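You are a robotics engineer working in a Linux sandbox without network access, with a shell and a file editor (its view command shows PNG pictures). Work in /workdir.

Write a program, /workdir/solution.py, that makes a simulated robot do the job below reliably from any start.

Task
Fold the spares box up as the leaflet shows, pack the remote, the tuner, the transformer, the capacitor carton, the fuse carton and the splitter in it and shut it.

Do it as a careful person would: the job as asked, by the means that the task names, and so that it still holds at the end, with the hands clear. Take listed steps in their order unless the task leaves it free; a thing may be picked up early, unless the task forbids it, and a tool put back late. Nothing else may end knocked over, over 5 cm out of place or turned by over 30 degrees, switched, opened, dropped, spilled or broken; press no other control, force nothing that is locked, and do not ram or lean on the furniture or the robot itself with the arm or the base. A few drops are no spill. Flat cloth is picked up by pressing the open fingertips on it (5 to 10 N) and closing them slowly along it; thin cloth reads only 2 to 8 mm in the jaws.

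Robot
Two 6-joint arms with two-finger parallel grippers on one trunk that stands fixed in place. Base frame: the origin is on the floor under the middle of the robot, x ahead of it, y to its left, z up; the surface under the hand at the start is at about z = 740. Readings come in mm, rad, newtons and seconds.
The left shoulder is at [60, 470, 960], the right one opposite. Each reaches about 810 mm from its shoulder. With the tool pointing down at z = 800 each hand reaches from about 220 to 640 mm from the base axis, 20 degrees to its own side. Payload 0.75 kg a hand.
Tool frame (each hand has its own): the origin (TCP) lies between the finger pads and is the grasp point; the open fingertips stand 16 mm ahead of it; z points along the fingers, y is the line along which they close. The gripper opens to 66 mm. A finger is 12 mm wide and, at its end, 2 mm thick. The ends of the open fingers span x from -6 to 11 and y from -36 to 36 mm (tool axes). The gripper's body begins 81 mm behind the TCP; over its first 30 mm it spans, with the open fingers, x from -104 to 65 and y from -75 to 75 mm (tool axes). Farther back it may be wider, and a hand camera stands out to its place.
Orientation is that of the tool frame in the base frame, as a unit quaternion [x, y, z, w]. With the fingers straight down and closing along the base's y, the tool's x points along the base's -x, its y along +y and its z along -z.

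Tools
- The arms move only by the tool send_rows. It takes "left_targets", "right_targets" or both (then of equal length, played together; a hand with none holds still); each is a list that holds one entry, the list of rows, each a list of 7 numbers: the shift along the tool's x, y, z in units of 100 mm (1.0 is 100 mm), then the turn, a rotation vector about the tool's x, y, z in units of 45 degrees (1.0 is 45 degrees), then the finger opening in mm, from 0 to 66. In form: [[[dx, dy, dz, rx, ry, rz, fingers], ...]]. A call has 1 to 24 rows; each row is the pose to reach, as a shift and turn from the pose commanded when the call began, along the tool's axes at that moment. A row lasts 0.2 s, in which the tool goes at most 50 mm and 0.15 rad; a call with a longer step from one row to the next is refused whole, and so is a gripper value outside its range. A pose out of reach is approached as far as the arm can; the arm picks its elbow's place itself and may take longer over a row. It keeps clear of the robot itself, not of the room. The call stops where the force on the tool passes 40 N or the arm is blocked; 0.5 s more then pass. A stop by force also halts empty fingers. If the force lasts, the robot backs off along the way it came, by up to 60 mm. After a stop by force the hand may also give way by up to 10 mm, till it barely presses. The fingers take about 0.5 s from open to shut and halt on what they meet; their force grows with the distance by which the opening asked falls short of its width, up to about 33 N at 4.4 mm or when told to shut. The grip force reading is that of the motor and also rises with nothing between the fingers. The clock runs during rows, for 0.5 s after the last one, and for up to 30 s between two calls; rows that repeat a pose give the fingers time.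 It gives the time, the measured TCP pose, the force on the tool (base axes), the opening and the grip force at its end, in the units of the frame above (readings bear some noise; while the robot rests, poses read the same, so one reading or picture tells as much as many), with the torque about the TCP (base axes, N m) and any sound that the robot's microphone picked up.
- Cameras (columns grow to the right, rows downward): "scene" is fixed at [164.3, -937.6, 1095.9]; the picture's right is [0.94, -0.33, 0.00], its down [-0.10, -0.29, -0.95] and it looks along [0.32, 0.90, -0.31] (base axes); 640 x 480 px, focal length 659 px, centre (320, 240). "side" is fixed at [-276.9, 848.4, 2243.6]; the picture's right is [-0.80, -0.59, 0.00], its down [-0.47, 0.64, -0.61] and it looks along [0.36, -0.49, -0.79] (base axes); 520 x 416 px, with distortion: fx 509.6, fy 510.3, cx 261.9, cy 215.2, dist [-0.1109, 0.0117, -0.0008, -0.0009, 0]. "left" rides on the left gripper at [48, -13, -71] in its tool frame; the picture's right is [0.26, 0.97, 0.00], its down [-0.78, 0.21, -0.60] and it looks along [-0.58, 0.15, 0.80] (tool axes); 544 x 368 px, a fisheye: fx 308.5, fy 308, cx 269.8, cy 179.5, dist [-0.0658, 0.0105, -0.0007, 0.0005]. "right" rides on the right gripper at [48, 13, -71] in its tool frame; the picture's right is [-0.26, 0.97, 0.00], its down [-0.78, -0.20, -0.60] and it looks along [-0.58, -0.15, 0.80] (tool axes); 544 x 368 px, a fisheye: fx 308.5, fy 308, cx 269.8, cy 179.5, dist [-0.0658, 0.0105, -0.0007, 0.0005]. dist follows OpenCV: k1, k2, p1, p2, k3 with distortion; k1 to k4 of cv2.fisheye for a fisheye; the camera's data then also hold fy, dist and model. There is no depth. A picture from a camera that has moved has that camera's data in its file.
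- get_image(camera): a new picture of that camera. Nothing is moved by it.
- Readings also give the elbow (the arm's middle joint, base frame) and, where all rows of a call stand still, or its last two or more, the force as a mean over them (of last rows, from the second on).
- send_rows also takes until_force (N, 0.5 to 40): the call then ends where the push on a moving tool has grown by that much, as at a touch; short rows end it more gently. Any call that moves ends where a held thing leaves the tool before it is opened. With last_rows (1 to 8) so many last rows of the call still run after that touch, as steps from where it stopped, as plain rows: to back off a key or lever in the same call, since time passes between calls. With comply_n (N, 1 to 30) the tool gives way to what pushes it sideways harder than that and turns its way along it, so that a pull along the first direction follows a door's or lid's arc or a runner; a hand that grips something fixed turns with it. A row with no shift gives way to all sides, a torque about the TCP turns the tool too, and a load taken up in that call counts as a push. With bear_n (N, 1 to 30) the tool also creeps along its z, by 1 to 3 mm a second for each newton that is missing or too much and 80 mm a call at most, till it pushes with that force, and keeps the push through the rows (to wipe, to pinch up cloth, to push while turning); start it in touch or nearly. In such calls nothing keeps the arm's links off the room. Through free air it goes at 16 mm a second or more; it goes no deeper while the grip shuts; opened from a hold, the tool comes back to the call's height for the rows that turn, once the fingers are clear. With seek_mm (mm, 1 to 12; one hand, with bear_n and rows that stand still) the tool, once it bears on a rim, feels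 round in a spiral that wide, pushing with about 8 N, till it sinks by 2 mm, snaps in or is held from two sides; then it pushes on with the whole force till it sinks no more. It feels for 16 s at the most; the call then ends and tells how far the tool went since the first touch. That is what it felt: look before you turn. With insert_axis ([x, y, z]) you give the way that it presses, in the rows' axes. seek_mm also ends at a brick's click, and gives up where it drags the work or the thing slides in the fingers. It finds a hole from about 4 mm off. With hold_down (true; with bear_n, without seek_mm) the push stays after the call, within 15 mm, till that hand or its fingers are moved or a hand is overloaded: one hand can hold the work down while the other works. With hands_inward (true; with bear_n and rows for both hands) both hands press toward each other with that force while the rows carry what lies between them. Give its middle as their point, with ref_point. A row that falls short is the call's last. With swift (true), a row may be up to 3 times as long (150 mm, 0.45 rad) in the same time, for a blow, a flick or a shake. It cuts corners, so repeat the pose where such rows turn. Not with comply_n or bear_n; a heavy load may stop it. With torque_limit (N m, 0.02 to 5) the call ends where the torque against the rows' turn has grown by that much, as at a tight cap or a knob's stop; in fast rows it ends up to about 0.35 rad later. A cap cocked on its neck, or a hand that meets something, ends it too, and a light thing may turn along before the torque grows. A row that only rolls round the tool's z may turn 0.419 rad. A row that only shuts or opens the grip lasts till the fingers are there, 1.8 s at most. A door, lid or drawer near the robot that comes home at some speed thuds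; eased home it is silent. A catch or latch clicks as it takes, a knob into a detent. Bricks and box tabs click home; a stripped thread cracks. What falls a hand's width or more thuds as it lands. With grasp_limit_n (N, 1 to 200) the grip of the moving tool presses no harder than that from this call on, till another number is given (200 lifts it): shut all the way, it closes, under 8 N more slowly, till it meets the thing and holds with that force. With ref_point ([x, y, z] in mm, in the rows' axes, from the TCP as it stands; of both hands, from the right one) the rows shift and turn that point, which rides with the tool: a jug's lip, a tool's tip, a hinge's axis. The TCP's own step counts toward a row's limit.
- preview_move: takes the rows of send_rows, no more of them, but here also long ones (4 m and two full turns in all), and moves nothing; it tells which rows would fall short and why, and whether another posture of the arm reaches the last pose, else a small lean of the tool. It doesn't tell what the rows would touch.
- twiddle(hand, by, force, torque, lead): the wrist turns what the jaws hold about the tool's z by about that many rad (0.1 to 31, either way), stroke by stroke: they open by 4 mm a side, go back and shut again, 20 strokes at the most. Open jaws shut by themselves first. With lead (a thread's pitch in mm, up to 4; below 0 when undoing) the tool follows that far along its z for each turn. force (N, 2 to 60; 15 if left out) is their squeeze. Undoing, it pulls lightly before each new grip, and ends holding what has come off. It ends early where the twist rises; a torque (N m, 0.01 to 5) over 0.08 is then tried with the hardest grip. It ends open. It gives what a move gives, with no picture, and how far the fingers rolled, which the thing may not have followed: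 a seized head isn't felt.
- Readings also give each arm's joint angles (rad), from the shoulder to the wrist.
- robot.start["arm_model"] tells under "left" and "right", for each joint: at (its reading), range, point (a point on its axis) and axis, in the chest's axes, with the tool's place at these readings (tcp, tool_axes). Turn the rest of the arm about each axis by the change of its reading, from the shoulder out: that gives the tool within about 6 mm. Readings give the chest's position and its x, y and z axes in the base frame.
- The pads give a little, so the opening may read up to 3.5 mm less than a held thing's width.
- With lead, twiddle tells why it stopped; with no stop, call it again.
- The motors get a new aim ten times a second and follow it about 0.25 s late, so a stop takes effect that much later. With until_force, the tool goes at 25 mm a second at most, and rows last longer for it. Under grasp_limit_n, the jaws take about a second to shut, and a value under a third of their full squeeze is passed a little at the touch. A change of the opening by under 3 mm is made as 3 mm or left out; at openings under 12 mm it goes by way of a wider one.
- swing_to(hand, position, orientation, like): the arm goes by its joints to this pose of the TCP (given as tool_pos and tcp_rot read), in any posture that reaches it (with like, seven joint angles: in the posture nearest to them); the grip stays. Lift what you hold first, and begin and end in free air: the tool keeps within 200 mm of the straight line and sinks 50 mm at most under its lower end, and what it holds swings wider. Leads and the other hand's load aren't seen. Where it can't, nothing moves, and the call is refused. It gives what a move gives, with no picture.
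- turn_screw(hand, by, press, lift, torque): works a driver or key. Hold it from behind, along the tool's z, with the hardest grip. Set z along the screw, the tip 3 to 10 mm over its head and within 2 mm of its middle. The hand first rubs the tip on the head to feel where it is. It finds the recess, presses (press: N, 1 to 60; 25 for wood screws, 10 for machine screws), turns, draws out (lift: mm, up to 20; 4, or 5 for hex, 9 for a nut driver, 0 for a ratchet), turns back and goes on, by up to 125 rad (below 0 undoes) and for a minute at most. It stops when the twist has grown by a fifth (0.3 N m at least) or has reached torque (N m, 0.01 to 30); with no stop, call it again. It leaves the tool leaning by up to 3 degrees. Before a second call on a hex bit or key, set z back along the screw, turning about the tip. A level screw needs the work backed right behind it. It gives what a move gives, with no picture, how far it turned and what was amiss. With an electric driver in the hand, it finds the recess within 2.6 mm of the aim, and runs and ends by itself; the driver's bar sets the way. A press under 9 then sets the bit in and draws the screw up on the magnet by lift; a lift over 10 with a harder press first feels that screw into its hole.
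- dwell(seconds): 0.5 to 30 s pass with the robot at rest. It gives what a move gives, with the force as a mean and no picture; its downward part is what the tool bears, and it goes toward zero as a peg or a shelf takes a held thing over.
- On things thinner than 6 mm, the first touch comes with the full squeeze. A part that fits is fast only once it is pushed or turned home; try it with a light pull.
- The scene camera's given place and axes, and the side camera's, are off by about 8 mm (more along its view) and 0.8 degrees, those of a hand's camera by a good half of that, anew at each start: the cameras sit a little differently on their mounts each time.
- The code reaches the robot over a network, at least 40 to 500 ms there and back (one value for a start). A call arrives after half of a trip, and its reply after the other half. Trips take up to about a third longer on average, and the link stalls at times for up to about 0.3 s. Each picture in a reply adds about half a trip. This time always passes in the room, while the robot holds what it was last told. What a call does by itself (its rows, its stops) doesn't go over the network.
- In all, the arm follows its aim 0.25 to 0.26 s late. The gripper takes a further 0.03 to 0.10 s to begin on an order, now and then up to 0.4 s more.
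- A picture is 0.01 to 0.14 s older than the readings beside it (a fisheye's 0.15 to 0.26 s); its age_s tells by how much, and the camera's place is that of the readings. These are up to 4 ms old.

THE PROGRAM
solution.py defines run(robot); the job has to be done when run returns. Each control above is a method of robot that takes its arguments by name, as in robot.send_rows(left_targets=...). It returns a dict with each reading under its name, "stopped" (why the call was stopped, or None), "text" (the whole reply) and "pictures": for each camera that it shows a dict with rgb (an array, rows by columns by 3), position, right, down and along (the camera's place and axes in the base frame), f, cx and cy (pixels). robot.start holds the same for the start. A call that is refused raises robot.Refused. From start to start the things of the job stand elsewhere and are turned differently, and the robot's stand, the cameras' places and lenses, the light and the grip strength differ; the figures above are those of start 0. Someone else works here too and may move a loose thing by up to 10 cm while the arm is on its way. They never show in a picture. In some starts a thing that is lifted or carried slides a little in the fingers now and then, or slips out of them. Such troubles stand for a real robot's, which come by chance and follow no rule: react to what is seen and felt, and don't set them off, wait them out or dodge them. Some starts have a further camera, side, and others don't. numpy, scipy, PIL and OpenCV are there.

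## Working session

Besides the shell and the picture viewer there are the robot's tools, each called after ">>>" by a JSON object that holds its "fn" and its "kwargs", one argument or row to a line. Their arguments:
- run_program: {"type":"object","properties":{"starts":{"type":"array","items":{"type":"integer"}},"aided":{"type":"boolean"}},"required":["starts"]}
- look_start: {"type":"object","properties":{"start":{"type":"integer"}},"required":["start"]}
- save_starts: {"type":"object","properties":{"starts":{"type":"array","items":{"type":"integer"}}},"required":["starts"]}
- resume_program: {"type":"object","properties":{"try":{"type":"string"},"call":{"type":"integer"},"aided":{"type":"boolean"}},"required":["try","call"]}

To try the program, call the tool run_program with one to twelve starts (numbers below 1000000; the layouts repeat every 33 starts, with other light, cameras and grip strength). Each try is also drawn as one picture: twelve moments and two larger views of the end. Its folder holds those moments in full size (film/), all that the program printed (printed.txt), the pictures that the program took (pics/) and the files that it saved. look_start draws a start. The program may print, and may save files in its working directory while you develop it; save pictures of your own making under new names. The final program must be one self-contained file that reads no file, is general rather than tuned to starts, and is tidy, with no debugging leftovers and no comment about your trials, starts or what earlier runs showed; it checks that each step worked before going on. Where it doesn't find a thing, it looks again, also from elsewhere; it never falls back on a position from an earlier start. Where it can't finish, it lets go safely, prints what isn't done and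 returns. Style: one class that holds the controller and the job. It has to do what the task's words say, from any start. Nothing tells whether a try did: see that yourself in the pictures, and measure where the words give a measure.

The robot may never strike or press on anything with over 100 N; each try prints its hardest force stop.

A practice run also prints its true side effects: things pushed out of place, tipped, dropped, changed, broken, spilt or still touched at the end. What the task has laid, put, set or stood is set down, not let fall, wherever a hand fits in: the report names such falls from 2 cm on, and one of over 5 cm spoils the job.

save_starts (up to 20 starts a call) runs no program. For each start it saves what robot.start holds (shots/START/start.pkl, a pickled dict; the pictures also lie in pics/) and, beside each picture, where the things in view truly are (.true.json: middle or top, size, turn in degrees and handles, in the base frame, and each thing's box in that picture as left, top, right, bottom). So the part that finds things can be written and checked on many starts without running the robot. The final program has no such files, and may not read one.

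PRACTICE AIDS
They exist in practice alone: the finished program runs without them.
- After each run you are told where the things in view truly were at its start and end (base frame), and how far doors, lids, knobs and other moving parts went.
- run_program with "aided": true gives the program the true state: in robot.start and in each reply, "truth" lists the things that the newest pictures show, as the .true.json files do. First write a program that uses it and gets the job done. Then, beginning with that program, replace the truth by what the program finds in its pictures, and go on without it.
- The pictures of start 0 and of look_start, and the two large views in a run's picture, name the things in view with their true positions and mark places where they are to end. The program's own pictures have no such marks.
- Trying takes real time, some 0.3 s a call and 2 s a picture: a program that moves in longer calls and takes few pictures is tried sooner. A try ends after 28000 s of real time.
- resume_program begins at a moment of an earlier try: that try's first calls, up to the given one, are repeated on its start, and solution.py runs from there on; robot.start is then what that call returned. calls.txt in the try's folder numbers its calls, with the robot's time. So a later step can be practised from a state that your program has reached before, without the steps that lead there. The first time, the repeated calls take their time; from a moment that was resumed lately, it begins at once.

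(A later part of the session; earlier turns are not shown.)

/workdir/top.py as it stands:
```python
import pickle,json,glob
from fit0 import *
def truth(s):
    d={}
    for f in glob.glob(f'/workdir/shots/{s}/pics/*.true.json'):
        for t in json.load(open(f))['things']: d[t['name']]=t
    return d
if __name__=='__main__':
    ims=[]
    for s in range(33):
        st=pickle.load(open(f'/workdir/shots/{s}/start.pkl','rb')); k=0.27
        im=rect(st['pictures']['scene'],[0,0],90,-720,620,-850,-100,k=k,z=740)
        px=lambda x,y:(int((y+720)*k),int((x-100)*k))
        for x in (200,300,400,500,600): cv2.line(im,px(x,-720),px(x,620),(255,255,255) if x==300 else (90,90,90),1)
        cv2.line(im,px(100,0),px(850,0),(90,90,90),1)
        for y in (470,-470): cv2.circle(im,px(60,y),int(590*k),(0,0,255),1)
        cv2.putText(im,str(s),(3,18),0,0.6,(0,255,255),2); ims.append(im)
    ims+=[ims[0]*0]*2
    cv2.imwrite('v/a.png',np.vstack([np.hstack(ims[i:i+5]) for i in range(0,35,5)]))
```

```bash
cd /workdir && cat ops2.py; cat wrap.py; cat load.py; cat dryrun.py
```

```text
from ops import *
X=np.array([1.,0,0])
def lidang(d):
    T={t['name']:t for t in d.log[-1][2]['truth']} if 'truth' in d.log[-1][2] else {}
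    g=lambda n,v:T['spares box '+n]['now'] if 'spares box '+n in T else v
    return g('back wall',43),g('lid',1)
def raise_(d,b0=12.5,top=12):
    hd=lambda z,F=0:hold(d,'right',0,-10,z,F,30)
    def P(t,r=190,gap=0,f=0):
        L,u,n=lidf(min(t,90),max(t-90,0)); return W(L+r*u-(1.3+gap)*n,hand('left',0,np.interp(t,[20,60],[40,55])),0,n*f,(0,0,16))
    e=lidf(b0,0); e=e[0]+212*e[1]; R=hand('left',0,40); z=max(e[2]-28,8)
    d.run(left=W([0,e[1]+25,e[2]+60],R,0),right=hd(85)); d.run(left=W([0,e[1]+20,z],R,0),right=hd(15),learn=True); d.run(right=hd(2.6,20),v=5)
    d.run(left=[W([0,e[1]-14,z],R,0),P(30,198,15),P(45,195,4),P(60),P(75),P(90,170,f=1),P(90+top,160,f=2)],v=20,tag='raise'); d.pic('scene',False); d.call('dwell',seconds=10)
    d.run(left=[P(t,r) for t,r in ((85,175),(70,190),(55,195))]+[P(45,200,10),P(45,260,20)],v=20); d.pic('scene')
def wing(d,sx,top=150,secs=6,gam=28):
    b,l=lidang(d); L,u,n=lidf(b,l)
    def P(w,g,s=136,rho=27):
        e=sx*X*np.cos(rad(w))+n*np.sin(rad(w)); z=-u*np.cos(rad(gam))-e*np.sin(rad(gam)); return W(L+s*u+112*sx*X+rho*e,axes(z,np.cross(-u,-sx*e)),g)
    d.run(left=P(0,50,225)); d.run(left=P(0,50),learn=True,v=15); d.run(left=P(0,0),hold=3,tag='grip'); d.pic('scene',False)
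    d.run(left=[P(w,0) for w in np.linspace(0,top,9)],tag='wing'); d.pic('scene',False); d.call('dwell',seconds=secs)
    d.run(left=[P(w,0) for w in np.linspace(top,.58*top,4)]); d.run(left=P(.58*top,24),hold=2); d.run(left=P(.58*top,24,235,40)); d.pic('scene')
def flap(d,top=105,secs=4,x=-30):
    b,l=lidang(d); L,u,n=lidf(b,l)
    def P(p,g,r=14):
        e=u*np.cos(rad(p))+n*np.sin(rad(p)); return W(L+172.9*u+r*e+x*X,np.c_[-X,np.cross(-e,-X),-e],g)
    d.run(right=hold(d,'right',0,-10,90)); d.run(left=P(0,50,70),right=W([0,-200,120],hand('right',0,15),0)); d.run(left=P(0,50),learn=True,v=15)
    d.run(left=P(0,0),hold=3,tag='grip'); d.pic('scene',False)
    d.run(left=[P(w,0) for w in np.linspace(0,top,8)],tag='flap'); d.pic('scene',False); d.call('dwell',seconds=secs)
    d.run(left=[P(w,0) for w in np.linspace(top,.57*top,4)]); d.run(left=P(.57*top,30),hold=2); d.run(left=P(.57*top,30,80)); d.pic('scene')

SPOT={'remote':(0,57),'transformer':(-72,1),'tuner':(66,1),'capacitor carton':(-8,1),'fuse carton':(-35,-45),'splitter':(35,-45)}
def pack(d):
    import top; T=top.truth(0)
    d.run(left=W([0,330,260],tool(0),66))
    for k in ('remote','transformer','tuner','capacitor carton','splitter','fuse carton'):
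        t=T[k]; h='left' if t['centre'][1]>0 else 'right'; yaw=t['yaw']+(90 if t['size'][0]<t['size'][1] else 0); w=min(t['size'][:2])
        yaw=(yaw+90)%180-90; c=d.bR.T@(np.array(t['centre'])-d.bo); R=d.bR.T@tool(yaw); z=5; hi=235 if h=='left' else 110
        if k=='fuse carton': hi=120
        d.run(**{h:[W([*d.tip(h)[:2],hi],None),W([c[0],c[1],hi],R,60),W([c[0],c[1],50],R,60)]},v=40); d.run(**{h:W([c[0],c[1],z],R,60)},learn=True,v=12)
        d.run(**{h:W([c[0],c[1],z],R,0)},hold=4,tag='grip '+k)
        x,y=SPOT[k]; R2=tool(0); tilt=Rx(rad(12*SG[h]))
        d.run(**{h:[W([c[0],c[1],hi],R),W([x,y,hi],tilt@R2),W([x,y,60],R2)]},v=35); d.run(**{h:W([x,y,z+2.6],R2)},learn=True,v=10,tag='put')
        d.run(**{h:W([x,y,z+2.6],R2,w+7)},hold=3); d.run(**{h:[W([x,y,70],R2),W([x,y,hi],tilt@R2)]})
        if k=='transformer': d.run(left=W([0,330,260],tool(0),66))
    d.run(right=W([0,-220,120],tool(0),0)); d.pic('scene')
def push(t,r,gap=0,f=0,x=0):
    L,u,n=lidf(min(t,90),max(t-90,0)); return W(L+r*u-(1.3+gap)*n+x*X,hand('left',0,np.interp(t,[100,150],[58,52])),0,n*f,(0,0,16))
def close1(d,ts):
    d.run(left=[W([0,350,200],hand('left',0,58),0),push(40,260,30),push(40,160,25)]); d.run(left=[push(50,158),push(65,155),push(80,152)],learn=True,v=12); d.pic('scene',False)
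    for t in ts:
        d.run(left=push(t,np.interp(t,[80,150],[152,135]),f=1.5),v=8,tag='lid %d'%t); d.pic('scene',False)

def wing2(d,sx,top=148,secs=5,gam=22):
    b,l=lidang(d); L,u,n=lidf(b,l); a=-sx*X; R=axes(-u*np.cos(rad(gam))+a*np.sin(rad(gam)),np.cross(-u,-X) if False else n)
    if R[0,0]>0: R=R@Rz(np.pi)
    lead=9.3 if R[:,0]@a>0 else -.5
    def P(x,lo,hi,s=122,f=0): return W(L+s*u+112*sx*X+x*a+(lo+hi)/2*n,R,hi-lo,f*a,(lead,0,16))
    G=1.3+40*np.sin(rad(top))
    d.run(left=P(-35,-14,30,235)); d.run(left=P(-30,-14,30),learn=True,v=15)
    d.run(left=[P(-8,-12,29),P(5,-10,28,f=2),P(16,-6,26,f=3),P(25,-2,G+2,f=3)],v=5,hold=2,tag='sweep'); d.pic('scene',False)
    d.run(left=P(40,-1.3,G,f=3),v=4,hold=2,tag='sweep'); d.pic('scene',False); d.call('dwell',seconds=secs)
    d.run(left=[P(30,-8,32),P(10,-10,34),P(-25,-12,34),P(-35,-12,34,235)],v=12); d.pic('scene')


LEAD=(-.5,0,16)
def vee(al,p,f=0,gap=0,rho=24):
    a=np.interp(p,[60,100],[14,24])
    L,u,n=lidf(90,90-al); e=u*np.cos(rad(p))+n*np.sin(rad(p)); m=-u*np.sin(rad(p))+n*np.cos(rad(p)); F=L+172.9*u
    A,B=F-a*u-1.3*n,F+rho*e-1.3*m; y=unit(A-B); z=np.cross(X,y)*-1
    if z[2]>0: z=-z
    return W((A+B)/2-gap*z,axes(z,y),np.linalg.norm(A-B),-u*f+n*1.4*(f>0))
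def back(y=93,z=38,f=0): return W([0,y,z],hand('left',0,35),0,[0,-f,0],LEAD)
def tuck(d):
    d.run(left=[push(150,135,f=1.5),push(157,90,f=3)],v=5,tag='lid '); d.pic('scene')
    w=vee(19,60,0,40)
    d.run(right=[W([0,-190,150],w.R,w.g),w]); d.run(right=vee(19,60,0,12),learn=True,v=6); d.run(right=vee(19,64,1),v=5,tag='engage'); d.pic('scene',False)
    d.run(left=[push(157,90,25),back(70,110),back(120,70),back(110)],v=20); d.run(left=back(f=1),v=5,learn=True,tag='back'); d.pic('scene')
    for al,p,f in ((19,80,4),(18.5,95,6),(18,110,8),(14,110,8),(10,105,7)):
        w=vee(al,p,f); w.p=w.p+[0,2,1]
        d.run(right=w,left=back(f=f),v=4,hold=2,tag='tuck %d'%al); d.pic('scene',False)
    L,u,n=lidf(90,80.5); A=L+149*u-1.3*n; g=d.g['right']; R=tool(0)
    d.run(right=W(A,R,g,[0,0,-2],(4.4,g/2,16)),left=back(f=3),v=4,w=.06); d.pic('scene',False)
    top=lambda z,f=0:W([0,-57,z],R,66,[0,0,-f],(4.4,33,16))
    d.run(right=[W(A,R,g+(66-g)*k/4,[0,0,-2],(4.4,(g+(66-g)*k/4)/2,16)) for k in (1,2,3,4)],v=3)
    d.run(right=top(50.6,8),v=4,hold=3,tag='press'); d.pic('scene',False)
    d.run(right=top(62),v=3); d.pic('scene',False); d.run(right=top(110),v=6); d.pic('scene',False); d.run(left=[back(110),back(130,120)],v=8); d.pic('scene',False); d.call('dwell',seconds=15); d.pic('scene')
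"""development wrapper: logs calls, truth and pictures; keeps the state for resuming"""
import sys,os,pickle,re; sys.path.insert(0,'/workdir')
from job import *
import job
np.set_printoptions(precision=1,suppress=True,linewidth=250)
TN={'front wall':'fW','wall top':'Wt','inner wall':'iW','back wall':'bW','lid':'lid','flap':'flap'}
def tname(n): return 'spares box '+n.replace('near','left').replace('far','right').replace('wing','lid wing').replace('flap','lid flap')
def short(n): return TN.get(n) or ''.join(w[0] for w in n.split())
class Tap:
    def __init__(s,r,d): s.r,s.d,s.start,s.Refused=r,d,r.start,r.Refused
    def __getattr__(s,name):
        def f(**kw):
            r=getattr(s.r,name)(**kw); s.d.n+=1; s.d.note(r)
            odd=[k+': '+str(r[k])[:110] for k in r if k not in s.start and not re.search('mean force|allow a turn|stops so|taken',k)]
            if odd or r['stopped']: s.d.say('!!',(r['stopped'] or '')[:110],*odd)
            return r
        return f
class Dev(Job):
    def __init__(s,robot):
        s.f=open('log.txt','w'); s.n=0; s.truth={}; s.fresh={}; s.shots=[]; s.off=None; s.note(robot.start); s.t0=dict(s.truth)
        super().__init__(Tap(robot,s))
    def resume(s,run):
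        t=s.robot.start['time_s']; fs=[f for f in os.listdir(run) if f.startswith('st_')]
        f=min(fs,key=lambda f:abs(float(f.split('_')[2][:-4])-t)); s.__dict__.update(pickle.load(open(run+'/'+f,'rb'))); s.say('resumed',f,t); s.read(s.robot.start)
    def keep(s,tag=''):
        d={k:v for k,v in s.__dict__.items() if k not in('f','robot','shots','reply')}
        pickle.dump(d,open('st_%d_%.1f.pkl'%(s.n,s.reply['time_s']),'wb')); s.say('KEPT',tag)
    def note(s,r):
        if 'truth' in r: s.fresh={t['name']:t for t in r['truth']}; s.truth.update(s.fresh)
    def say(s,*a): print(s.n,*a,file=s.f,flush=True)
    def snap(s,hand):
        c=super().snap(hand); s.shots.append(dict(n=s.n,hand=hand,q=s.joints[hand].copy(),c=c,truth=dict(s.fresh),state=s.state.copy(),tag=getattr(s,'tag',''))); return c
    def save(s): pickle.dump(dict(shots=s.shots,start=s.robot.start,t0=s.t0,state=s.state,fingers=s.fingers,off=s.off),open('log.pkl','wb'))
    def tie(s):
        t=s.truth['spares box']; s.off=(s.state[38]-t['yaw'],np.array(t['centre'][:2]),s.state[36:38].copy())
    def ours(s,t): a,c,o=s.off; return np.r_[rot(Z,a)[:2,:2]@(np.array(t['centre'][:2])-c)+o,t['yaw']+a]
from wrap import *
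import glob
class Rb: pass
def load(run):
    L=pickle.load(open(glob.glob(f'/workdir/runs/{run}/log.pkl')[-1],'rb')); r=Rb(); r.start=L['start']; j=Job(r); j.state=L['state'].copy(); j.fingers=L['fingers']; j.off=L['off']
    j.shots=L['shots']; j.V=[j.view(s['hand'],s['q'],s['c']) for s in L['shots']]; j.T=dict(L['t0'])
    for s in L['shots'][:18]: j.T.update(s['truth'])
    j.ours=lambda t:Dev.ours(j,t); return j
S45=[2,3,8,12,15,26,29,30]
# kinematic dry run with a perfect robot: reach, limits, row sizes, clearance of platform and table
import pickle,sys,os,importlib
from job import *
from top import truth
BODY=np.array([[4,35,16],[4,-35,16],[0,75,-81],[0,-75,-81],[-104,0,-81],[65,0,-81],[130,0,-140],[0,0,-200]],float)
class Fake:
    Refused=RuntimeError
    def __init__(s,n):
        s.start=pickle.load(open(f'/workdir/shots/{n}/start.pkl','rb')); s.start['truth']=list(truth(n).values()); s.s=dict(s.start); del s.s['truth']
        s.c={h:(np.array(s.s[h+'_tool_pos'])+[2,0,9],down(h)) for h in SIDE}; s.t=0; s.trace=[]
    def send_rows(s,**kw):
        n=0
        for h in SIDE:
            if h+'_targets' in kw:
                p0,R0=s.c[h]; pp,Rp=p0,R0; n=len(kw[h+'_targets'][0])
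                for r in kw[h+'_targets'][0]:
                    p,R=p0+R0@r[:3]*100,R0@turned(np.array(r[3:6])*np.pi/4)
                    assert np.linalg.norm(p-pp)<50 and np.linalg.norm(rotvec(Rp.T@R))<.15,'step'; pp,Rp=p,R; s.trace.append((s.t,h,p,R,inverse(h,p,R)))
                s.c[h]=(p,R); q=inverse(h,p,R); q=q-lead(h,q,np.zeros(6),np.zeros(3)); p,R=forward(h,q)[:2]
                s.s[h+'_tool_pos']=p; s.s[h+'_tcp_rot']=Rotation.from_matrix(R).as_quat(); s.s[h+'_joint angles']=np.insert(q,2,0)
        s.t+=n*.2+1; s.s['time_s']=s.t
        return dict(s.s)
    def get_image(s,camera): s.t+=2; return {'pictures':{camera:dict(s.start['pictures'][camera])},'stopped':None}
    def dwell(s,seconds): s.t+=seconds; return dict(s.s)
if __name__=='__main__':
    np.set_printoptions(precision=2,suppress=True); os.chdir('/tmp'); import solution
    for n in map(int,sys.argv[1].split(',')):
        f=Fake(n); solution.run(f); B=np.array([p+BODY@R.T for t,h,p,R,q in f.trace]); Q=np.array([x[4] for x in f.trace])
        print(n,'s: %d'%f.t,'q4 min %.2f'%Q[:,4].min(),'zmin %d'%B[...,2].min(),'platform %d'%np.maximum(B[...,0]-178,B[...,2]-833).min(),'x-leaf %d'%(B[...,0]-(B[...,2]-740)*.55)[B[...,2]<1010].max(),'z beyond 400: %d'%B[...,2][B[...,1]>400].min())
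```

```bash
cd /workdir && cat dev2.py; cat solution.py; ls runs | tail -20; cat t_map.py; cat t_it.py
```

```text
import numpy as np, pickle, time, os, sys
from dev import *
KP=np.array([92,300,190,55,100,15.])
def jac(h,q):
    p,R=fk(h,q); J=np.zeros((6,6))
    for k in range(6):
        p2,R2=fk(h,q+np.eye(6)[k]*1e-5); J[:3,k]=(p2-p)/1e-2; J[3:,k]=rv(R2@R.T)/1e-5
    return J
def band(h,q):
    p,R,e,w=fk(h,q,True); u=Rz(SG[h]*q[0])[:,0]; a,b,c=(e-sh(h))@u/300,(w-e)@u/300,(p-w)@u/300
    g1=a+.65*b+.2*c; g2=b+.3*c
    return np.array([0,-18.8*g1,-5.5*g2,0,-8.6*c,0])/1e3,np.array([4.4,2.6+8.3*abs(g1),4.5+4.4*abs(g2),2.7,2.2,5.2])/1e3
def axes(z,y):
    z=unit(z); y=np.array(y,float); y=unit(y-z*(y@z)); return np.c_[np.cross(y,z),y,z]
CAL0={'left':(np.radians([1.2,.8,-1.1,-3.6,.9,-.7]),np.array([-.2,-2.3,0])),'right':(np.radians([.4,.8,-1.2,-2.9,3.4,2.1]),np.array([5.1,5.7,0]))}
class W:
    """waypoint: tool point `at` is at p (box frame), axes R (box frame), grip g, push F"""
    def __init__(s,p=None,R=None,g=None,F=(0,0,0),at=(4.4,0,16)): s.p,s.R,s.g,s.F,s.at=p,R,g,np.array(F,float),np.array(at,float)
class Dev2(Dev):
    def __init__(s,robot,cal=CAL0):
        super().__init__(robot); s.cal=cal
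        if robot.start['time_s']>0:
            t=robot.start['time_s']; f=max((float(f[:-4]),f) for f in os.listdir('/workdir/st') if float(f[:-4])<=t+.6)[1]; s.say('state',f,t)
            s.__dict__.update(pickle.load(open('/workdir/st/'+f,'rb')))
            for h in SG:
                if s.bias[h].any() and s.last['time_s']>0 and hasattr(robot,'swing_to'):
                    c,hw=band(h,s.q[h]); s.cmd[h]=fk(h,s.q[h]+c+hw*s.dir[h]); s.aim[h]=s.true(h); s.bias[h]=np.zeros(6)
            return
        s.dir={h:np.zeros(6) for h in SG}; s.bias={h:np.zeros(6) for h in SG}; s.F={h:np.zeros(3) for h in SG}; s.n0=0
        s.cmd={h:(s.p[h]+[2,0,9],tool(0)) for h in SG}; s.aim={h:s.true(h) for h in SG}
        s.box(robot.start)
    def keep(s):
        if s.last['time_s']<0: return
        os.makedirs('/workdir/st',exist_ok=True); d={k:getattr(s,k) for k in('dir','bias','F','cmd','aim','g','bo','bR')}; d['n0']=s.n0+len(s.log)-1
        pickle.dump(d,open('/workdir/st/%.1f.pkl'%s.last['time_s'],'wb')); s.say('KEPT call',d['n0'])
    def box(s,r):
        for t in r.get('truth',[]):
            if t['name']=='spares box': s.bo=np.r_[t['centre'][:2],740]; s.bR=Rz(np.radians(t['yaw']))
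    def pic(s,cam,upd=True):
        c=super().pic(cam)
        if upd: s.box(s.log[-1][2])
        return c
    def true(s,h,q=None):
        p,R=fk(h,(s.q[h] if q is None else q)+s.cal[h][0]); return p+s.cal[h][1],R
    def tip(s,h,at=(4.4,0,16)):
        p,R=s.true(h); return s.bR.T@(p+R@at-s.bo)
    def inv(s,h,p,R):
        q=ik(h,p-s.cal[h][1],R)
        if q is None: raise ValueError('reach %s %s'%(h,p))
        q=q-s.cal[h][0]
        if (q<LO).any() or (q>HI).any(): raise ValueError('limit %s %s %s'%(h,p,q.round(2).tolist()))
        if q[4]<.2: s.say('SINGULAR',h,q.round(2).tolist())
        return q
    def run(s,left=None,right=None,v=25,w=0.11,hold=0,tag='',learn=False,quiet=False,**kw):
        paths={h:(x if isinstance(x,list) else [x]) for h,x in (('left',left),('right',right)) if x is not None}
        n=max(map(len,paths.values())); rows={h:[] for h in paths}; cur={h:(*s.aim[h],s.g[h],s.F[h]) for h in paths}
        for i in range(n):
            nx={}; at={}
            for h in paths:
                e=paths[h][min(i,len(paths[h])-1)]; R=cur[h][1] if e.R is None else s.bR@e.R; at[h]=e.at
                p=cur[h][0]+cur[h][1]@e.at if e.p is None else s.bo+s.bR@np.array(e.p,float)
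                nx[h]=(p-R@e.at,R,cur[h][2] if e.g is None else e.g,s.bR@e.F)
            k=max(1,int(np.ceil(max(max(np.linalg.norm(nx[h][0]-cur[h][0])/v,np.linalg.norm(rv(cur[h][1].T@nx[h][1]))/w) for h in paths)-1e-6)))
            for h in paths:
                (p0,R0,g0,F0),(p1,R1,g1,F1)=cur[h],nx[h]; d=rv(R0.T@R1); a,b=p0+R0@at[h],p1+R1@at[h]
                for j in range(1,k+1):
                    u=j/k; R=R0@mat(d*u); rows[h].append((a+(b-a)*u-R@at[h],R,g1,F0+(F1-F0)*u))
            cur=nx
        for h in paths: rows[h]+=[rows[h][-1]]*hold
        cm={}
        for h in paths:
            q0=s.inv(h,*s.aim[h]); out=[]
            for p,R,g,F in rows[h]:
                q=s.inv(h,p,R); s.dir[h]=np.clip(s.dir[h]+(q-q0)/.001,-1,1); q0=q; c,hw=band(h,q)
                qc=q+c+s.bias[h]+hw*s.dir[h]+(jac(h,q)[:3].T@F/KP if F.any() else 0); out.append((*fk(h,qc),g,p,R,F,q,qc))
            cm[h]=out
        full={h:[] for h in paths}; prev={h:s.cmd[h] for h in paths}; lim=3 if kw.get('swift') else 1
        for i in range(len(out)):
            k=int(max(max(np.linalg.norm(cm[h][i][0]-prev[h][0])/48,np.linalg.norm(rv(prev[h][1].T@cm[h][i][1]))/.145) for h in paths)/lim)+1
            for h in paths:
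                e=cm[h][i]; d=rv(prev[h][1].T@e[1])
                for j in range(1,k+1): full[h].append((prev[h][0]+(e[0]-prev[h][0])*j/k,prev[h][1]@mat(d*j/k),*e[2:]))
                prev[h]=e[:2]
        for a in range(0,len(full[h]),24):
            arg={}; end={}
            for h in paths:
                p0,R0=s.cmd[h]; out=[]
                for pc,Rc,g,p,R,F,q,qc in full[h][a:a+24]:
                    out.append([*map(float,R0.T@(pc-p0)/100),*map(float,rv(R0.T@Rc)/(np.pi/4)),float(g)])
                arg[h+'_targets']=[out]; s.cmd[h]=(pc,Rc); s.aim[h]=(p,R); s.g[h]=g; s.F[h]=F; end[h]=(q,qc)
            r=s.call('send_rows',**arg,**kw)
            odd=[k+': '+str(r[k]) for k in r if k not in s.r.start and 'mean force' not in k and 'allow a turn' not in k and 'stops so' not in k]
            for h in paths:
                q,qc=end[h]; p,R=s.aim[h]; pt,Rt=s.true(h); a_=at[h]; s.log[-1][2]['qc_'+h]=qc
                if not quiet or odd: s.say(s.n0+len(s.log)-1,tag,h[0],'at',s.tip(h,a_),'err',s.bR.T@(pt+Rt@a_-p-R@a_),'F',s.bR.T@np.array(r[h+'_wrist_force']),'g',r[h+'_opening'],(r['stopped'] or '')[:70],*odd); odd=[]
                if r['stopped'] or any(k.startswith(h+' hand out') for k in r):
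                    s.cmd[h]=(s.p[h].copy(),s.R[h].copy()); s.aim[h]=s.true(h); s.F[h]=np.zeros(3)
                elif learn: s.cmd[h]=fk(h,s.q[h]+qc-q)
            if r['stopped']: break
        return r
    def ang(s,name):
        return s.truth['spares box '+name]['now']
def lean(x,y,close):
    """fingers point down, leaning by x, y degrees toward box +X, +Y; close: direction of tool y"""
    return axes([np.tan(np.radians(x)),np.tan(np.radians(y)),-1],close)
import sys; sys.path.insert(0,'/workdir')
from wrap import *
NAMES=['remote','transformer','tuner','capacitor carton','fuse carton','splitter']
def run(robot):
    d=Dev(robot)
    try:
        V=d.survey(); f=d.calibrate(V) if hasattr(robot,'swing_to') else 0; d.tie(); d.say('share',f,d.state[POSE],d.truth['spares box']); d.keep('survey')
        for k in NAMES:
            t=d.truth[k]; x,y,yaw=d.ours(t); h='left' if y>0 else 'right'; yaw=(yaw+(90 if t['size'][0]<t['size'][1] else 0)+90)%180-90; d.tag=k
            for lean in (0,10,20,30):
                R=rot(unit(np.cross([x,y,0]-shoulder(h)*[1,1,0],Z)),lean)@rot(Z,yaw)@down(h); w=Way(np.array([x,y,755.]),R,at=np.array([-25,0,135.]))
                if d.solve(h,w) is not None: break
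            d.travel({h:w},hold=1); d.wait(.5); d.snap(h)
        d.rest(*SIDE)
    finally: d.save()
035_start0
036_start0
037_start0
038_start0
039_start0
040_start0
041_start0
042_start0
043_start0
044_start0
044_start20
044_start9
045_start12
045_start15
045_start2
045_start26
045_start29
045_start3
045_start30
045_start8
from load import *
ims=[]
G=np.stack(np.meshgrid(np.arange(120,760,2.5),np.arange(-720,620,2.5),[742.],indexing='ij'),-1)[:,:,0]
for s in S45:
    j=load(f'045_start{s}'); K=np.array([pick(v.kind,project(v,G,*j.camera(v))) for v in j.V]+[])[:18]; C=np.array([pick(v.rgb,project(v,G,*j.camera(v))) for v in j.V[:18]]); C[K==0]=np.nan
    im=np.uint8(np.nan_to_num(np.nanmedian(C,0)))[...,::-1]; n=(K>0).sum(0); m=(K==MAT).sum(0); c=(K==CARDBOARD).sum(0)
    im2=np.uint8(np.dstack([(n-m-c)/np.maximum(n,1),m/np.maximum(n,1),c/np.maximum(n,1)])*255); im2[(m>0)&(m<n/2)]=(255,255,255)
    ims.append((im,im2))
for k in (0,1): cv2.imwrite('v/m%d.png'%k,np.vstack([np.hstack([x[k] for x in (ims+[(im*0,im*0)])[i:i+3]]) for i in (0,3,6)]))
from load import *
rows=[]
for s in (2,3,12,30):
    j=load(f'045_start{s}'); r=[];r2=[]
    for v,sh in zip(j.V[18:],j.shots[18:]):
        t=j.T[sh['tag']]; u=project(v,np.r_[j.ours(t)[:2],755],*j.camera(v)).astype(int); w=110 if sh['tag']=='remote' else 60
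        cut=lambda a:cv2.resize(cv2.copyMakeBorder(a,200,200,200,200,0)[u[1]+200-w:u[1]+200+w,u[0]+200-w:u[0]+200+w],(200,200),interpolation=cv2.INTER_CUBIC)
        r.append(cut(sh['c']['rgb'][...,::-1].copy())); r2.append(cv2.resize(cut(np.uint8([[0,0,0],[0,160,0],[0,0,255],[255,255,255]])[v.kind]),(100,100)))
    rows.append(np.hstack(r+[np.vstack([np.hstack(r2[:3]),np.hstack(r2[3:])])]))
cv2.imwrite('v/m.png',np.vstack(rows)); print([(k,j.T[k]['size']) for k in j.T if 'size' in j.T[k] and not k.startswith('spa')])
```

```bash
cd /workdir && cat dev.py; nproc; free -g; cat top.py; cat mont.py; cat crop.py; cat lg; cat lf
```

```text
import numpy as np, pickle, time, os, sys
from scipy.spatial.transform import Rotation as Ro
from kin import *
np.set_printoptions(precision=1,suppress=True,linewidth=200)
def rv(R): return Ro.from_matrix(R).as_rotvec()
def mat(v): return Ro.from_rotvec(v).as_matrix()
def unit(v): v=np.asarray(v,float); return v/np.linalg.norm(v)
def tool(az,tilt=0,roll=0):
    """fingers lean by tilt toward azimuth az; roll 0: camera on the side opposite to az (degrees)"""
    return Rz(np.radians(az))@Ry(np.pi-np.radians(tilt))@Rz(np.radians(roll))
class Dev:
    def __init__(s,robot):
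        s.r=robot; s.log=[('start',{},robot.start)]; s.f=open('log.txt','w'); s.take(robot.start)
        s.cmd={h:(s.p[h].copy(),s.R[h].copy()) for h in SG}; s.g={h:(66 if robot.start[h+'_opening']>64 else robot.start[h+'_opening']) for h in SG}
        s.truth={}
    def say(s,*a): print(*a,file=s.f,flush=True)
    def take(s,r):
        if 'left_tool_pos' in r:
            s.last=r
            s.q={h:q6(r[h+'_joint angles']) for h in SG}
            s.p={h:np.array(r[h+'_tool_pos']) for h in SG}; s.R={h:Ro.from_quat(r[h+'_tcp_rot']).as_matrix() for h in SG}
    def call(s,name,**kw):
        r=getattr(s.r,name)(**kw); s.take(r)
        s.log.append((name,kw,r)); return r
    def save(s): pickle.dump(s.log,open('log.pkl','wb'))
    def pic(s,cam):
        r=s.call('get_image',camera=cam); r['pictures'][cam]['q']=s.q.copy()
        for t in r.get('truth',[]): s.truth[t['name']]=t
        s.say(len(s.log)-1,'pic',cam,s.angles(r)); return r['pictures'][cam]
    def angles(s,r):
        o=''
        for t in r.get('truth',[]):
            if 'now' in t and t['name'].startswith('spares'): o+=' %s=%.1f'%(''.join(w[0] if w!='wall' else 'W' for w in t['name'].split()[2:]),t['now'])
            if t['name']=='spares box': o+=' box=%s,%s,%s'%(t['centre'],t['yaw'],t['tilt'])
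        return o
    def go(s,paths,v=30,w=0.14,hold=0,tag='',**kw):
        """paths: hand -> list of (p,R[,grip]); the same number of points for both hands"""
        n=len(next(iter(paths.values()))); rows={h:[] for h in paths}; cur={h:(*s.cmd[h],s.g[h]) for h in paths}
        for i in range(n):
            nx={}
            for h in paths:
                e=paths[h][i]; nx[h]=(cur[h][0] if e[0] is None else np.array(e[0],float),cur[h][1] if e[1] is None else e[1],e[2] if len(e)>2 else cur[h][2])
            k=max(1,int(np.ceil(max(max(np.linalg.norm(nx[h][0]-cur[h][0])/v,np.linalg.norm(rv(cur[h][1].T@nx[h][1]))/w) for h in paths)-1e-6)))
            for h in paths:
                d=rv(cur[h][1].T@nx[h][1])
                for j in range(1,k+1): rows[h].append((cur[h][0]+(nx[h][0]-cur[h][0])*j/k,cur[h][1]@mat(d*j/k),nx[h][2]))
            cur=nx
        for h in paths: rows[h]+=[rows[h][-1]]*hold
        N=len(rows[h])
        for a in range(0,N,24):
            arg={}
            for h in paths:
                p0,R0=s.cmd[h]
                arg[h+'_targets']=[[[*map(float,R0.T@(p-p0)/100),*map(float,rv(R0.T@R)/(np.pi/4)),float(g)] for p,R,g in rows[h][a:a+24]]]
            r=s.call('send_rows',**arg,**kw)
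            odd=[k+': '+str(r[k]) for k in r if k not in s.r.start and 'mean force' not in k and 'allow a turn' not in k]
            for h in paths:
                p,R,g=rows[h][a:a+24][-1]; s.g[h]=g
                s.cmd[h]=(p,R)
                s.say(len(s.log)-1,tag,h[0],'t=%.1f'%r['time_s'],'p',s.p[h],'err',s.p[h]-p,np.degrees(rv(s.R[h]@R.T)),'F',np.array(r[h+'_wrist_force']),'g',r[h+'_opening'],r['stopped'] or '',*odd)
                if r['stopped'] or any(k.startswith(h+' hand out') for k in r) or 'bear_n' in kw or 'comply_n' in kw: s.cmd[h]=(s.p[h].copy(),s.R[h].copy())
            if r['stopped']: break
        return r
    def to(s,h,p=None,R=None,g=None,**kw): return s.go({h:[(p,R,s.g[h] if g is None else g)]},**kw)
2
               total        used        free      shared  buff/cache   available
Mem:               3           0           3           0           0           3
Swap:              0           0           0
import pickle,json,glob
from fit0 import *
def truth(s):
    d={}
    for f in glob.glob(f'/workdir/shots/{s}/pics/*.true.json'):
        for t in json.load(open(f))['things']: d[t['name']]=t
    return d
if __name__=='__main__':
    ims=[]
    for s in range(33):
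        st=pickle.load(open(f'/workdir/shots/{s}/start.pkl','rb')); k=0.27
        im=rect(st['pictures']['scene'],[0,0],90,-720,620,-850,-100,k=k,z=740)
        px=lambda x,y:(int((y+720)*k),int((x-100)*k))
        for x in (200,300,400,500,600): cv2.line(im,px(x,-720),px(x,620),(255,255,255) if x==300 else (90,90,90),1)
        cv2.line(im,px(100,0),px(850,0),(90,90,90),1)
        for y in (470,-470): cv2.circle(im,px(60,y),int(590*k),(0,0,255),1)
        cv2.putText(im,str(s),(3,18),0,0.6,(0,255,255),2); ims.append(im)
    ims+=[ims[0]*0]*2
    cv2.imwrite('v/a.png',np.vstack([np.hstack(ims[i:i+5]) for i in range(0,35,5)]))
import sys,cv2,numpy as np,glob,os
def mont(files,out,cols=4,w=480):
    ims=[]
    for f in files:
        i=cv2.imread(f); h=int(w*0.72); k=min(w/i.shape[1],h/i.shape[0]); i=cv2.resize(i,None,fx=k,fy=k,interpolation=cv2.INTER_AREA if k<1 else cv2.INTER_CUBIC)
        c=np.zeros((h,w,3),np.uint8); c[:i.shape[0],:i.shape[1]]=i[:h,:w]; cv2.putText(c,os.path.basename(f)[:-4],(3,15),0,0.5,(0,255,255),1); ims.append(c)
    while len(ims)%cols: ims.append(ims[0]*0)
    cv2.imwrite(out,np.vstack([np.hstack(ims[i:i+cols]) for i in range(0,len(ims),cols)]))
if __name__=='__main__':
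    run=sorted(glob.glob('runs/%s*'%sys.argv[1]))[-1] if sys.argv[1]!='last' else sorted(glob.glob('runs/*'))[-1]
    pat=sys.argv[2] if len(sys.argv)>2 else '*'
    cols=int(sys.argv[3]) if len(sys.argv)>3 else 4; w=int(sys.argv[4]) if len(sys.argv)>4 else 400
    fs=sum([sorted(f for f in glob.glob(run+'/pics/'+p+'.png') if '/000_' not in f) for p in pat.split(',')],[])
    mont(fs,'v/m.png',cols,w)
import cv2,glob,numpy as np,sys
run=sorted(glob.glob('/workdir/runs/%s*'%('' if sys.argv[1]=='last' else sys.argv[1])))[-1]
fs=[f for f in sorted(glob.glob(run+'/pics/*%s.png'%(sys.argv[4] if len(sys.argv)>4 else 'scene'))) if '/000_' not in f]
x0,y0,x1,y1=eval(sys.argv[3]); sel=[fs[i] for i in eval(sys.argv[2])]; k=440/(x1-x0)
ims=[cv2.resize(cv2.imread(f)[y0:y1,x0:x1],None,fx=k,fy=k,interpolation=cv2.INTER_CUBIC) for f in sel]
while len(ims)%3: ims.append(ims[0]*0)
cv2.imwrite('/workdir/v/m.png',np.vstack([np.hstack(ims[i:i+3]) for i in range(0,len(ims),3)]))
#!/bin/bash
d=$(ls -d runs/${1:-*}* | tail -1); [ -z "$1" ] && d=$(ls -d runs/* | tail -1); cut -c1-${W:-190} $d/log.txt | sed -E 's/ [a-zW]+=-?0(\.[0-9])?\b//g' | sed 's/\[ */[/g; s/  */ /g; s/\.0,/,/g'
#!/bin/bash
W=${W:-200} ./lg $2 | grep -E "pic|KEPT|stop|reach|heard|${1:-XXXX}" | sed -E 's/ (iW|Wt|fW|ls|rs|rbe|lbe|lfe|rfe)=[0-9.]+//g; s/pic scene//'
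```

View /workdir/start0/pics/000_side.png

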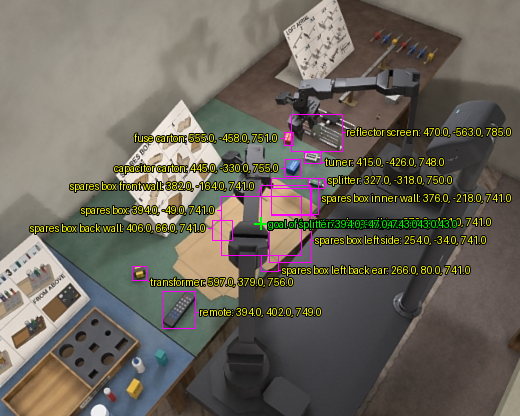

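View /workdir/start0/pics/000_scene.png

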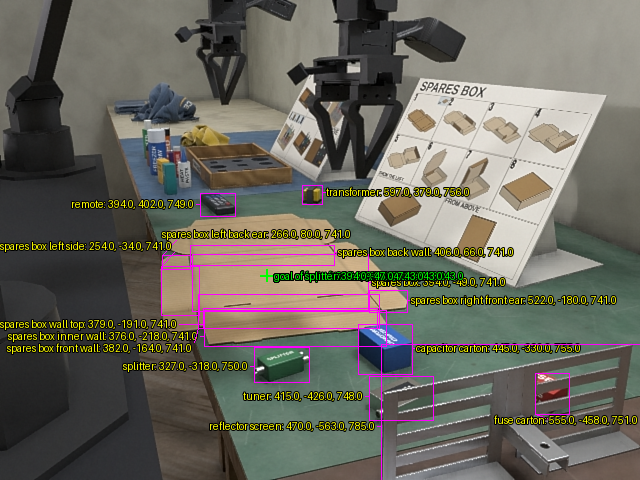

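```bash
cd /workdir && python t_map.py && python - <<'E'
from top import truth
import numpy as np
for s in range(33):
    T=truth(s); b=T['spares box']
    f=lambda k:'%s(%d,%d,%d)'%(k[:3],*T[k]['centre'][:2],T[k]['yaw']) if k in T else k[:3]+'?'
    print(s,'box(%d,%d,%d)'%(*b['centre'][:2],b['yaw']),*[f(k) for k in ('remote','transformer','tuner','capacitor carton','fuse carton','splitter','reflector screen')])
print([k for k in truth(0)])
E
```

```text
0 box(394,-49,-6) rem(394,402,-175) tra(597,379,-124) tun(415,-426,-163) cap(445,-330,98) fus(555,-458,-68) spl(327,-318,14) ref(470,-563,-90)
1 box(347,-124,-4) rem(358,314,-103) tra(536,244,135) tun(378,-444,93) cap(278,-457,-43) fus(531,-326,141) spl(495,-488,-156) ref?
2 box(384,-214,-7) rem(397,233,87) tra(533,154,-39) tun(462,-595,75) cap(264,-506,-8) fus(351,-464,-107) spl(361,-549,-133) ref?
3 box(388,-42,36) rem(290,436,148) tra(403,400,-56) tun(494,-395,-167) cap(640,-279,169) fus(323,-319,49) spl(519,-326,-154) ref(420,-513,-90)
4 box(410,-39,10) rem(556,412,68) tra(512,324,-173) tun(567,-407,-172) cap(406,-397,-112) fus(298,-379,-110) spl(446,-283,154) ref(470,-563,-90)
5 box(403,-47,8) rem(493,366,-158) tra(599,308,11) tun(384,-293,-155) cap(394,-411,25) fus(306,-383,114) spl(474,-384,-6) ref?
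6 box(352,-82,8) rem(380,388,-8) tra(465,357,111) tun(533,-347,120) cap(357,-336,55) fus(246,-356,-79) spl(382,-477,-77) ref?
7 box(361,-53,8) rem(554,351,-67) tra(376,348,31) tun(513,-288,165) cap(595,-410,171) fus(393,-454,-3) spl(320,-300,-157) ref?
8 box(316,-151,16) rem(389,253,-62) tra(426,377,67) tun(421,-396,79) cap(224,-467,24) fus(331,-444,-160) spl(516,-406,171) ref(370,-613,-90)
9 box(493,5,-5) rem(341,432,80) tra(506,398,-24) tun(618,-251,50) cap(382,-247,90) fus(309,-255,64) spl(481,-255,174) ref?
10 box(420,-34,8) rem(592,355,-84) tra(264,416,-47) tun(474,-284,18) cap(370,-311,157) fus(287,-297,-11) spl(492,-368,141) ref?
11 box(457,-110,-4) rem(326,356,148) tra(470,296,-148) tun(534,-455,-18) cap(512,-356,43) fus(337,-362,148) spl(431,-486,86) ref?
12 box(359,-201,-18) rem(321,299,-69) tra(532,214,60) tun(573,-398,83) cap(531,-509,27) fus(271,-455,-47) spl(403,-477,-145) ref?
13 box(366,-91,24) rem(282,330,110) tra(400,303,53) tun(246,-322,-110) cap(563,-380,-30) fus(302,-420,-113) spl(433,-385,-133) ref?
14 box(352,-218,10) rem(271,270,25) tra(395,313,-108) tun(588,-438,-143) cap(502,-477,-46) fus(300,-526,-144) spl(387,-460,174) ref?
15 box(321,-183,-18) rem(341,280,-2) tra(527,197,-7) tun(352,-506,-127) cap(476,-397,-121) fus(235,-402,79) spl(261,-475,151) ref(370,-613,-90)
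16 box(424,-94,31) rem(644,377,152) tra(423,401,13) tun(646,-313,-30) cap(544,-345,-88) fus(445,-416,-63) spl(311,-354,-149) ref?
17 box(340,-135,10) rem(270,277,-93) tra(378,322,-14) tun(482,-474,-122) cap(245,-456,42) fus(526,-303,82) spl(250,-362,35) ref?
18 box(353,-72,-10) rem(396,430,-149) tra(523,287,-169) tun(224,-361,-150) cap(407,-355,159) fus(499,-334,97) spl(372,-445,151) ref(370,-563,-90)
19 box(416,-154,10) rem(349,280,96) tra(586,205,12) tun(415,-413,3) cap(303,-404,79) fus(624,-367,-78) spl(480,-572,38) ref?
20 box(392,-119,-3) rem(367,411,22) tra(549,290,-61) tun(622,-313,-90) cap(351,-387,174) fus(427,-403,91) spl(563,-420,2) ref?
21 box(360,-127,-19) rem(257,255,-171) tra(487,260,66) tun(420,-396,142) cap(524,-402,-50) fus(273,-383,21) spl(447,-487,40) ref?
22 box(393,-31,-2) rem(370,486,36) tra(504,444,146) tun(603,-339,-13) cap(257,-326,163) fus(481,-293,-35) spl(575,-247,20) ref?
23 box(359,-33,15) rem(504,324,129) tra(247,340,91) tun(288,-424,-53) cap(431,-321,79) fus(391,-462,59) spl(504,-323,-68) ref?
24 box(386,-174,18) rem(407,258,34) tra(555,337,85) tun(312,-513,93) cap(523,-450,36) fus(392,-426,-91) spl(429,-505,-23) ref?
25 box(408,-158,-1) rem(453,283,64) tra(329,316,-119) tun(537,-400,58) cap(375,-402,-72) fus(491,-518,154) spl(336,-550,52) ref?
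26 box(296,-77,-5) rem(387,341,-77) tra(521,325,-177) tun(518,-327,-144) cap(394,-416,-106) fus(297,-460,-67) spl(310,-384,132) ref(370,-613,-90)
27 box(378,-19,18) rem(482,452,104) tra(513,362,-134) tun(492,-372,-43) cap(400,-389,80) fus(663,-108,-157) spl(296,-300,65) ref?
28 box(333,-90,24) rem(261,415,-130) tra(458,336,57) tun(350,-372,-6) cap(359,-472,73) fus(216,-357,-151) spl(271,-443,12) ref?
29 box(407,-203,18) rem(311,240,-51) tra(432,199,160) tun(568,-569,-103) cap(503,-433,-169) fus(324,-492,-46) spl(450,-552,-173) ref?
30 box(364,-224,6) rem(274,259,-52) tra(390,178,-126) tun(373,-571,-151) cap(292,-620,59) fus(303,-501,174) spl(439,-474,29) ref?
31 box(357,-119,-17) rem(414,305,-98) tra(343,387,-63) tun(447,-365,-132) cap(346,-432,-155) fus(362,-517,133) spl(219,-353,-44) ref(370,-613,-90)
32 box(403,-108,-3) rem(340,299,82) tra(437,369,85) tun(609,-361,-133) cap(343,-519,60) fus(460,-436,-11) spl(562,-467,-137) ref(470,-613,-90)
['spares box', 'remote', 'spares box inside', 'tuner', 'transformer', 'capacitor carton', 'fuse carton', 'splitter', 'spares box inner wall', 'spares box wall top', 'spares box back wall', 'spares box left back ear', 'spares box front wall', 'reflector screen', 'spares box left side', 'spares box right front ear']/workdir/t_map.py:6: RuntimeWarning: All-NaN slice encountered
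  im=np.uint8(np.nan_to_num(np.nanmedian(C,0)))[...,::-1]; n=(K>0).sum(0); m=(K==MAT).sum(0); c=(K==CARDBOARD).sum(0)
```

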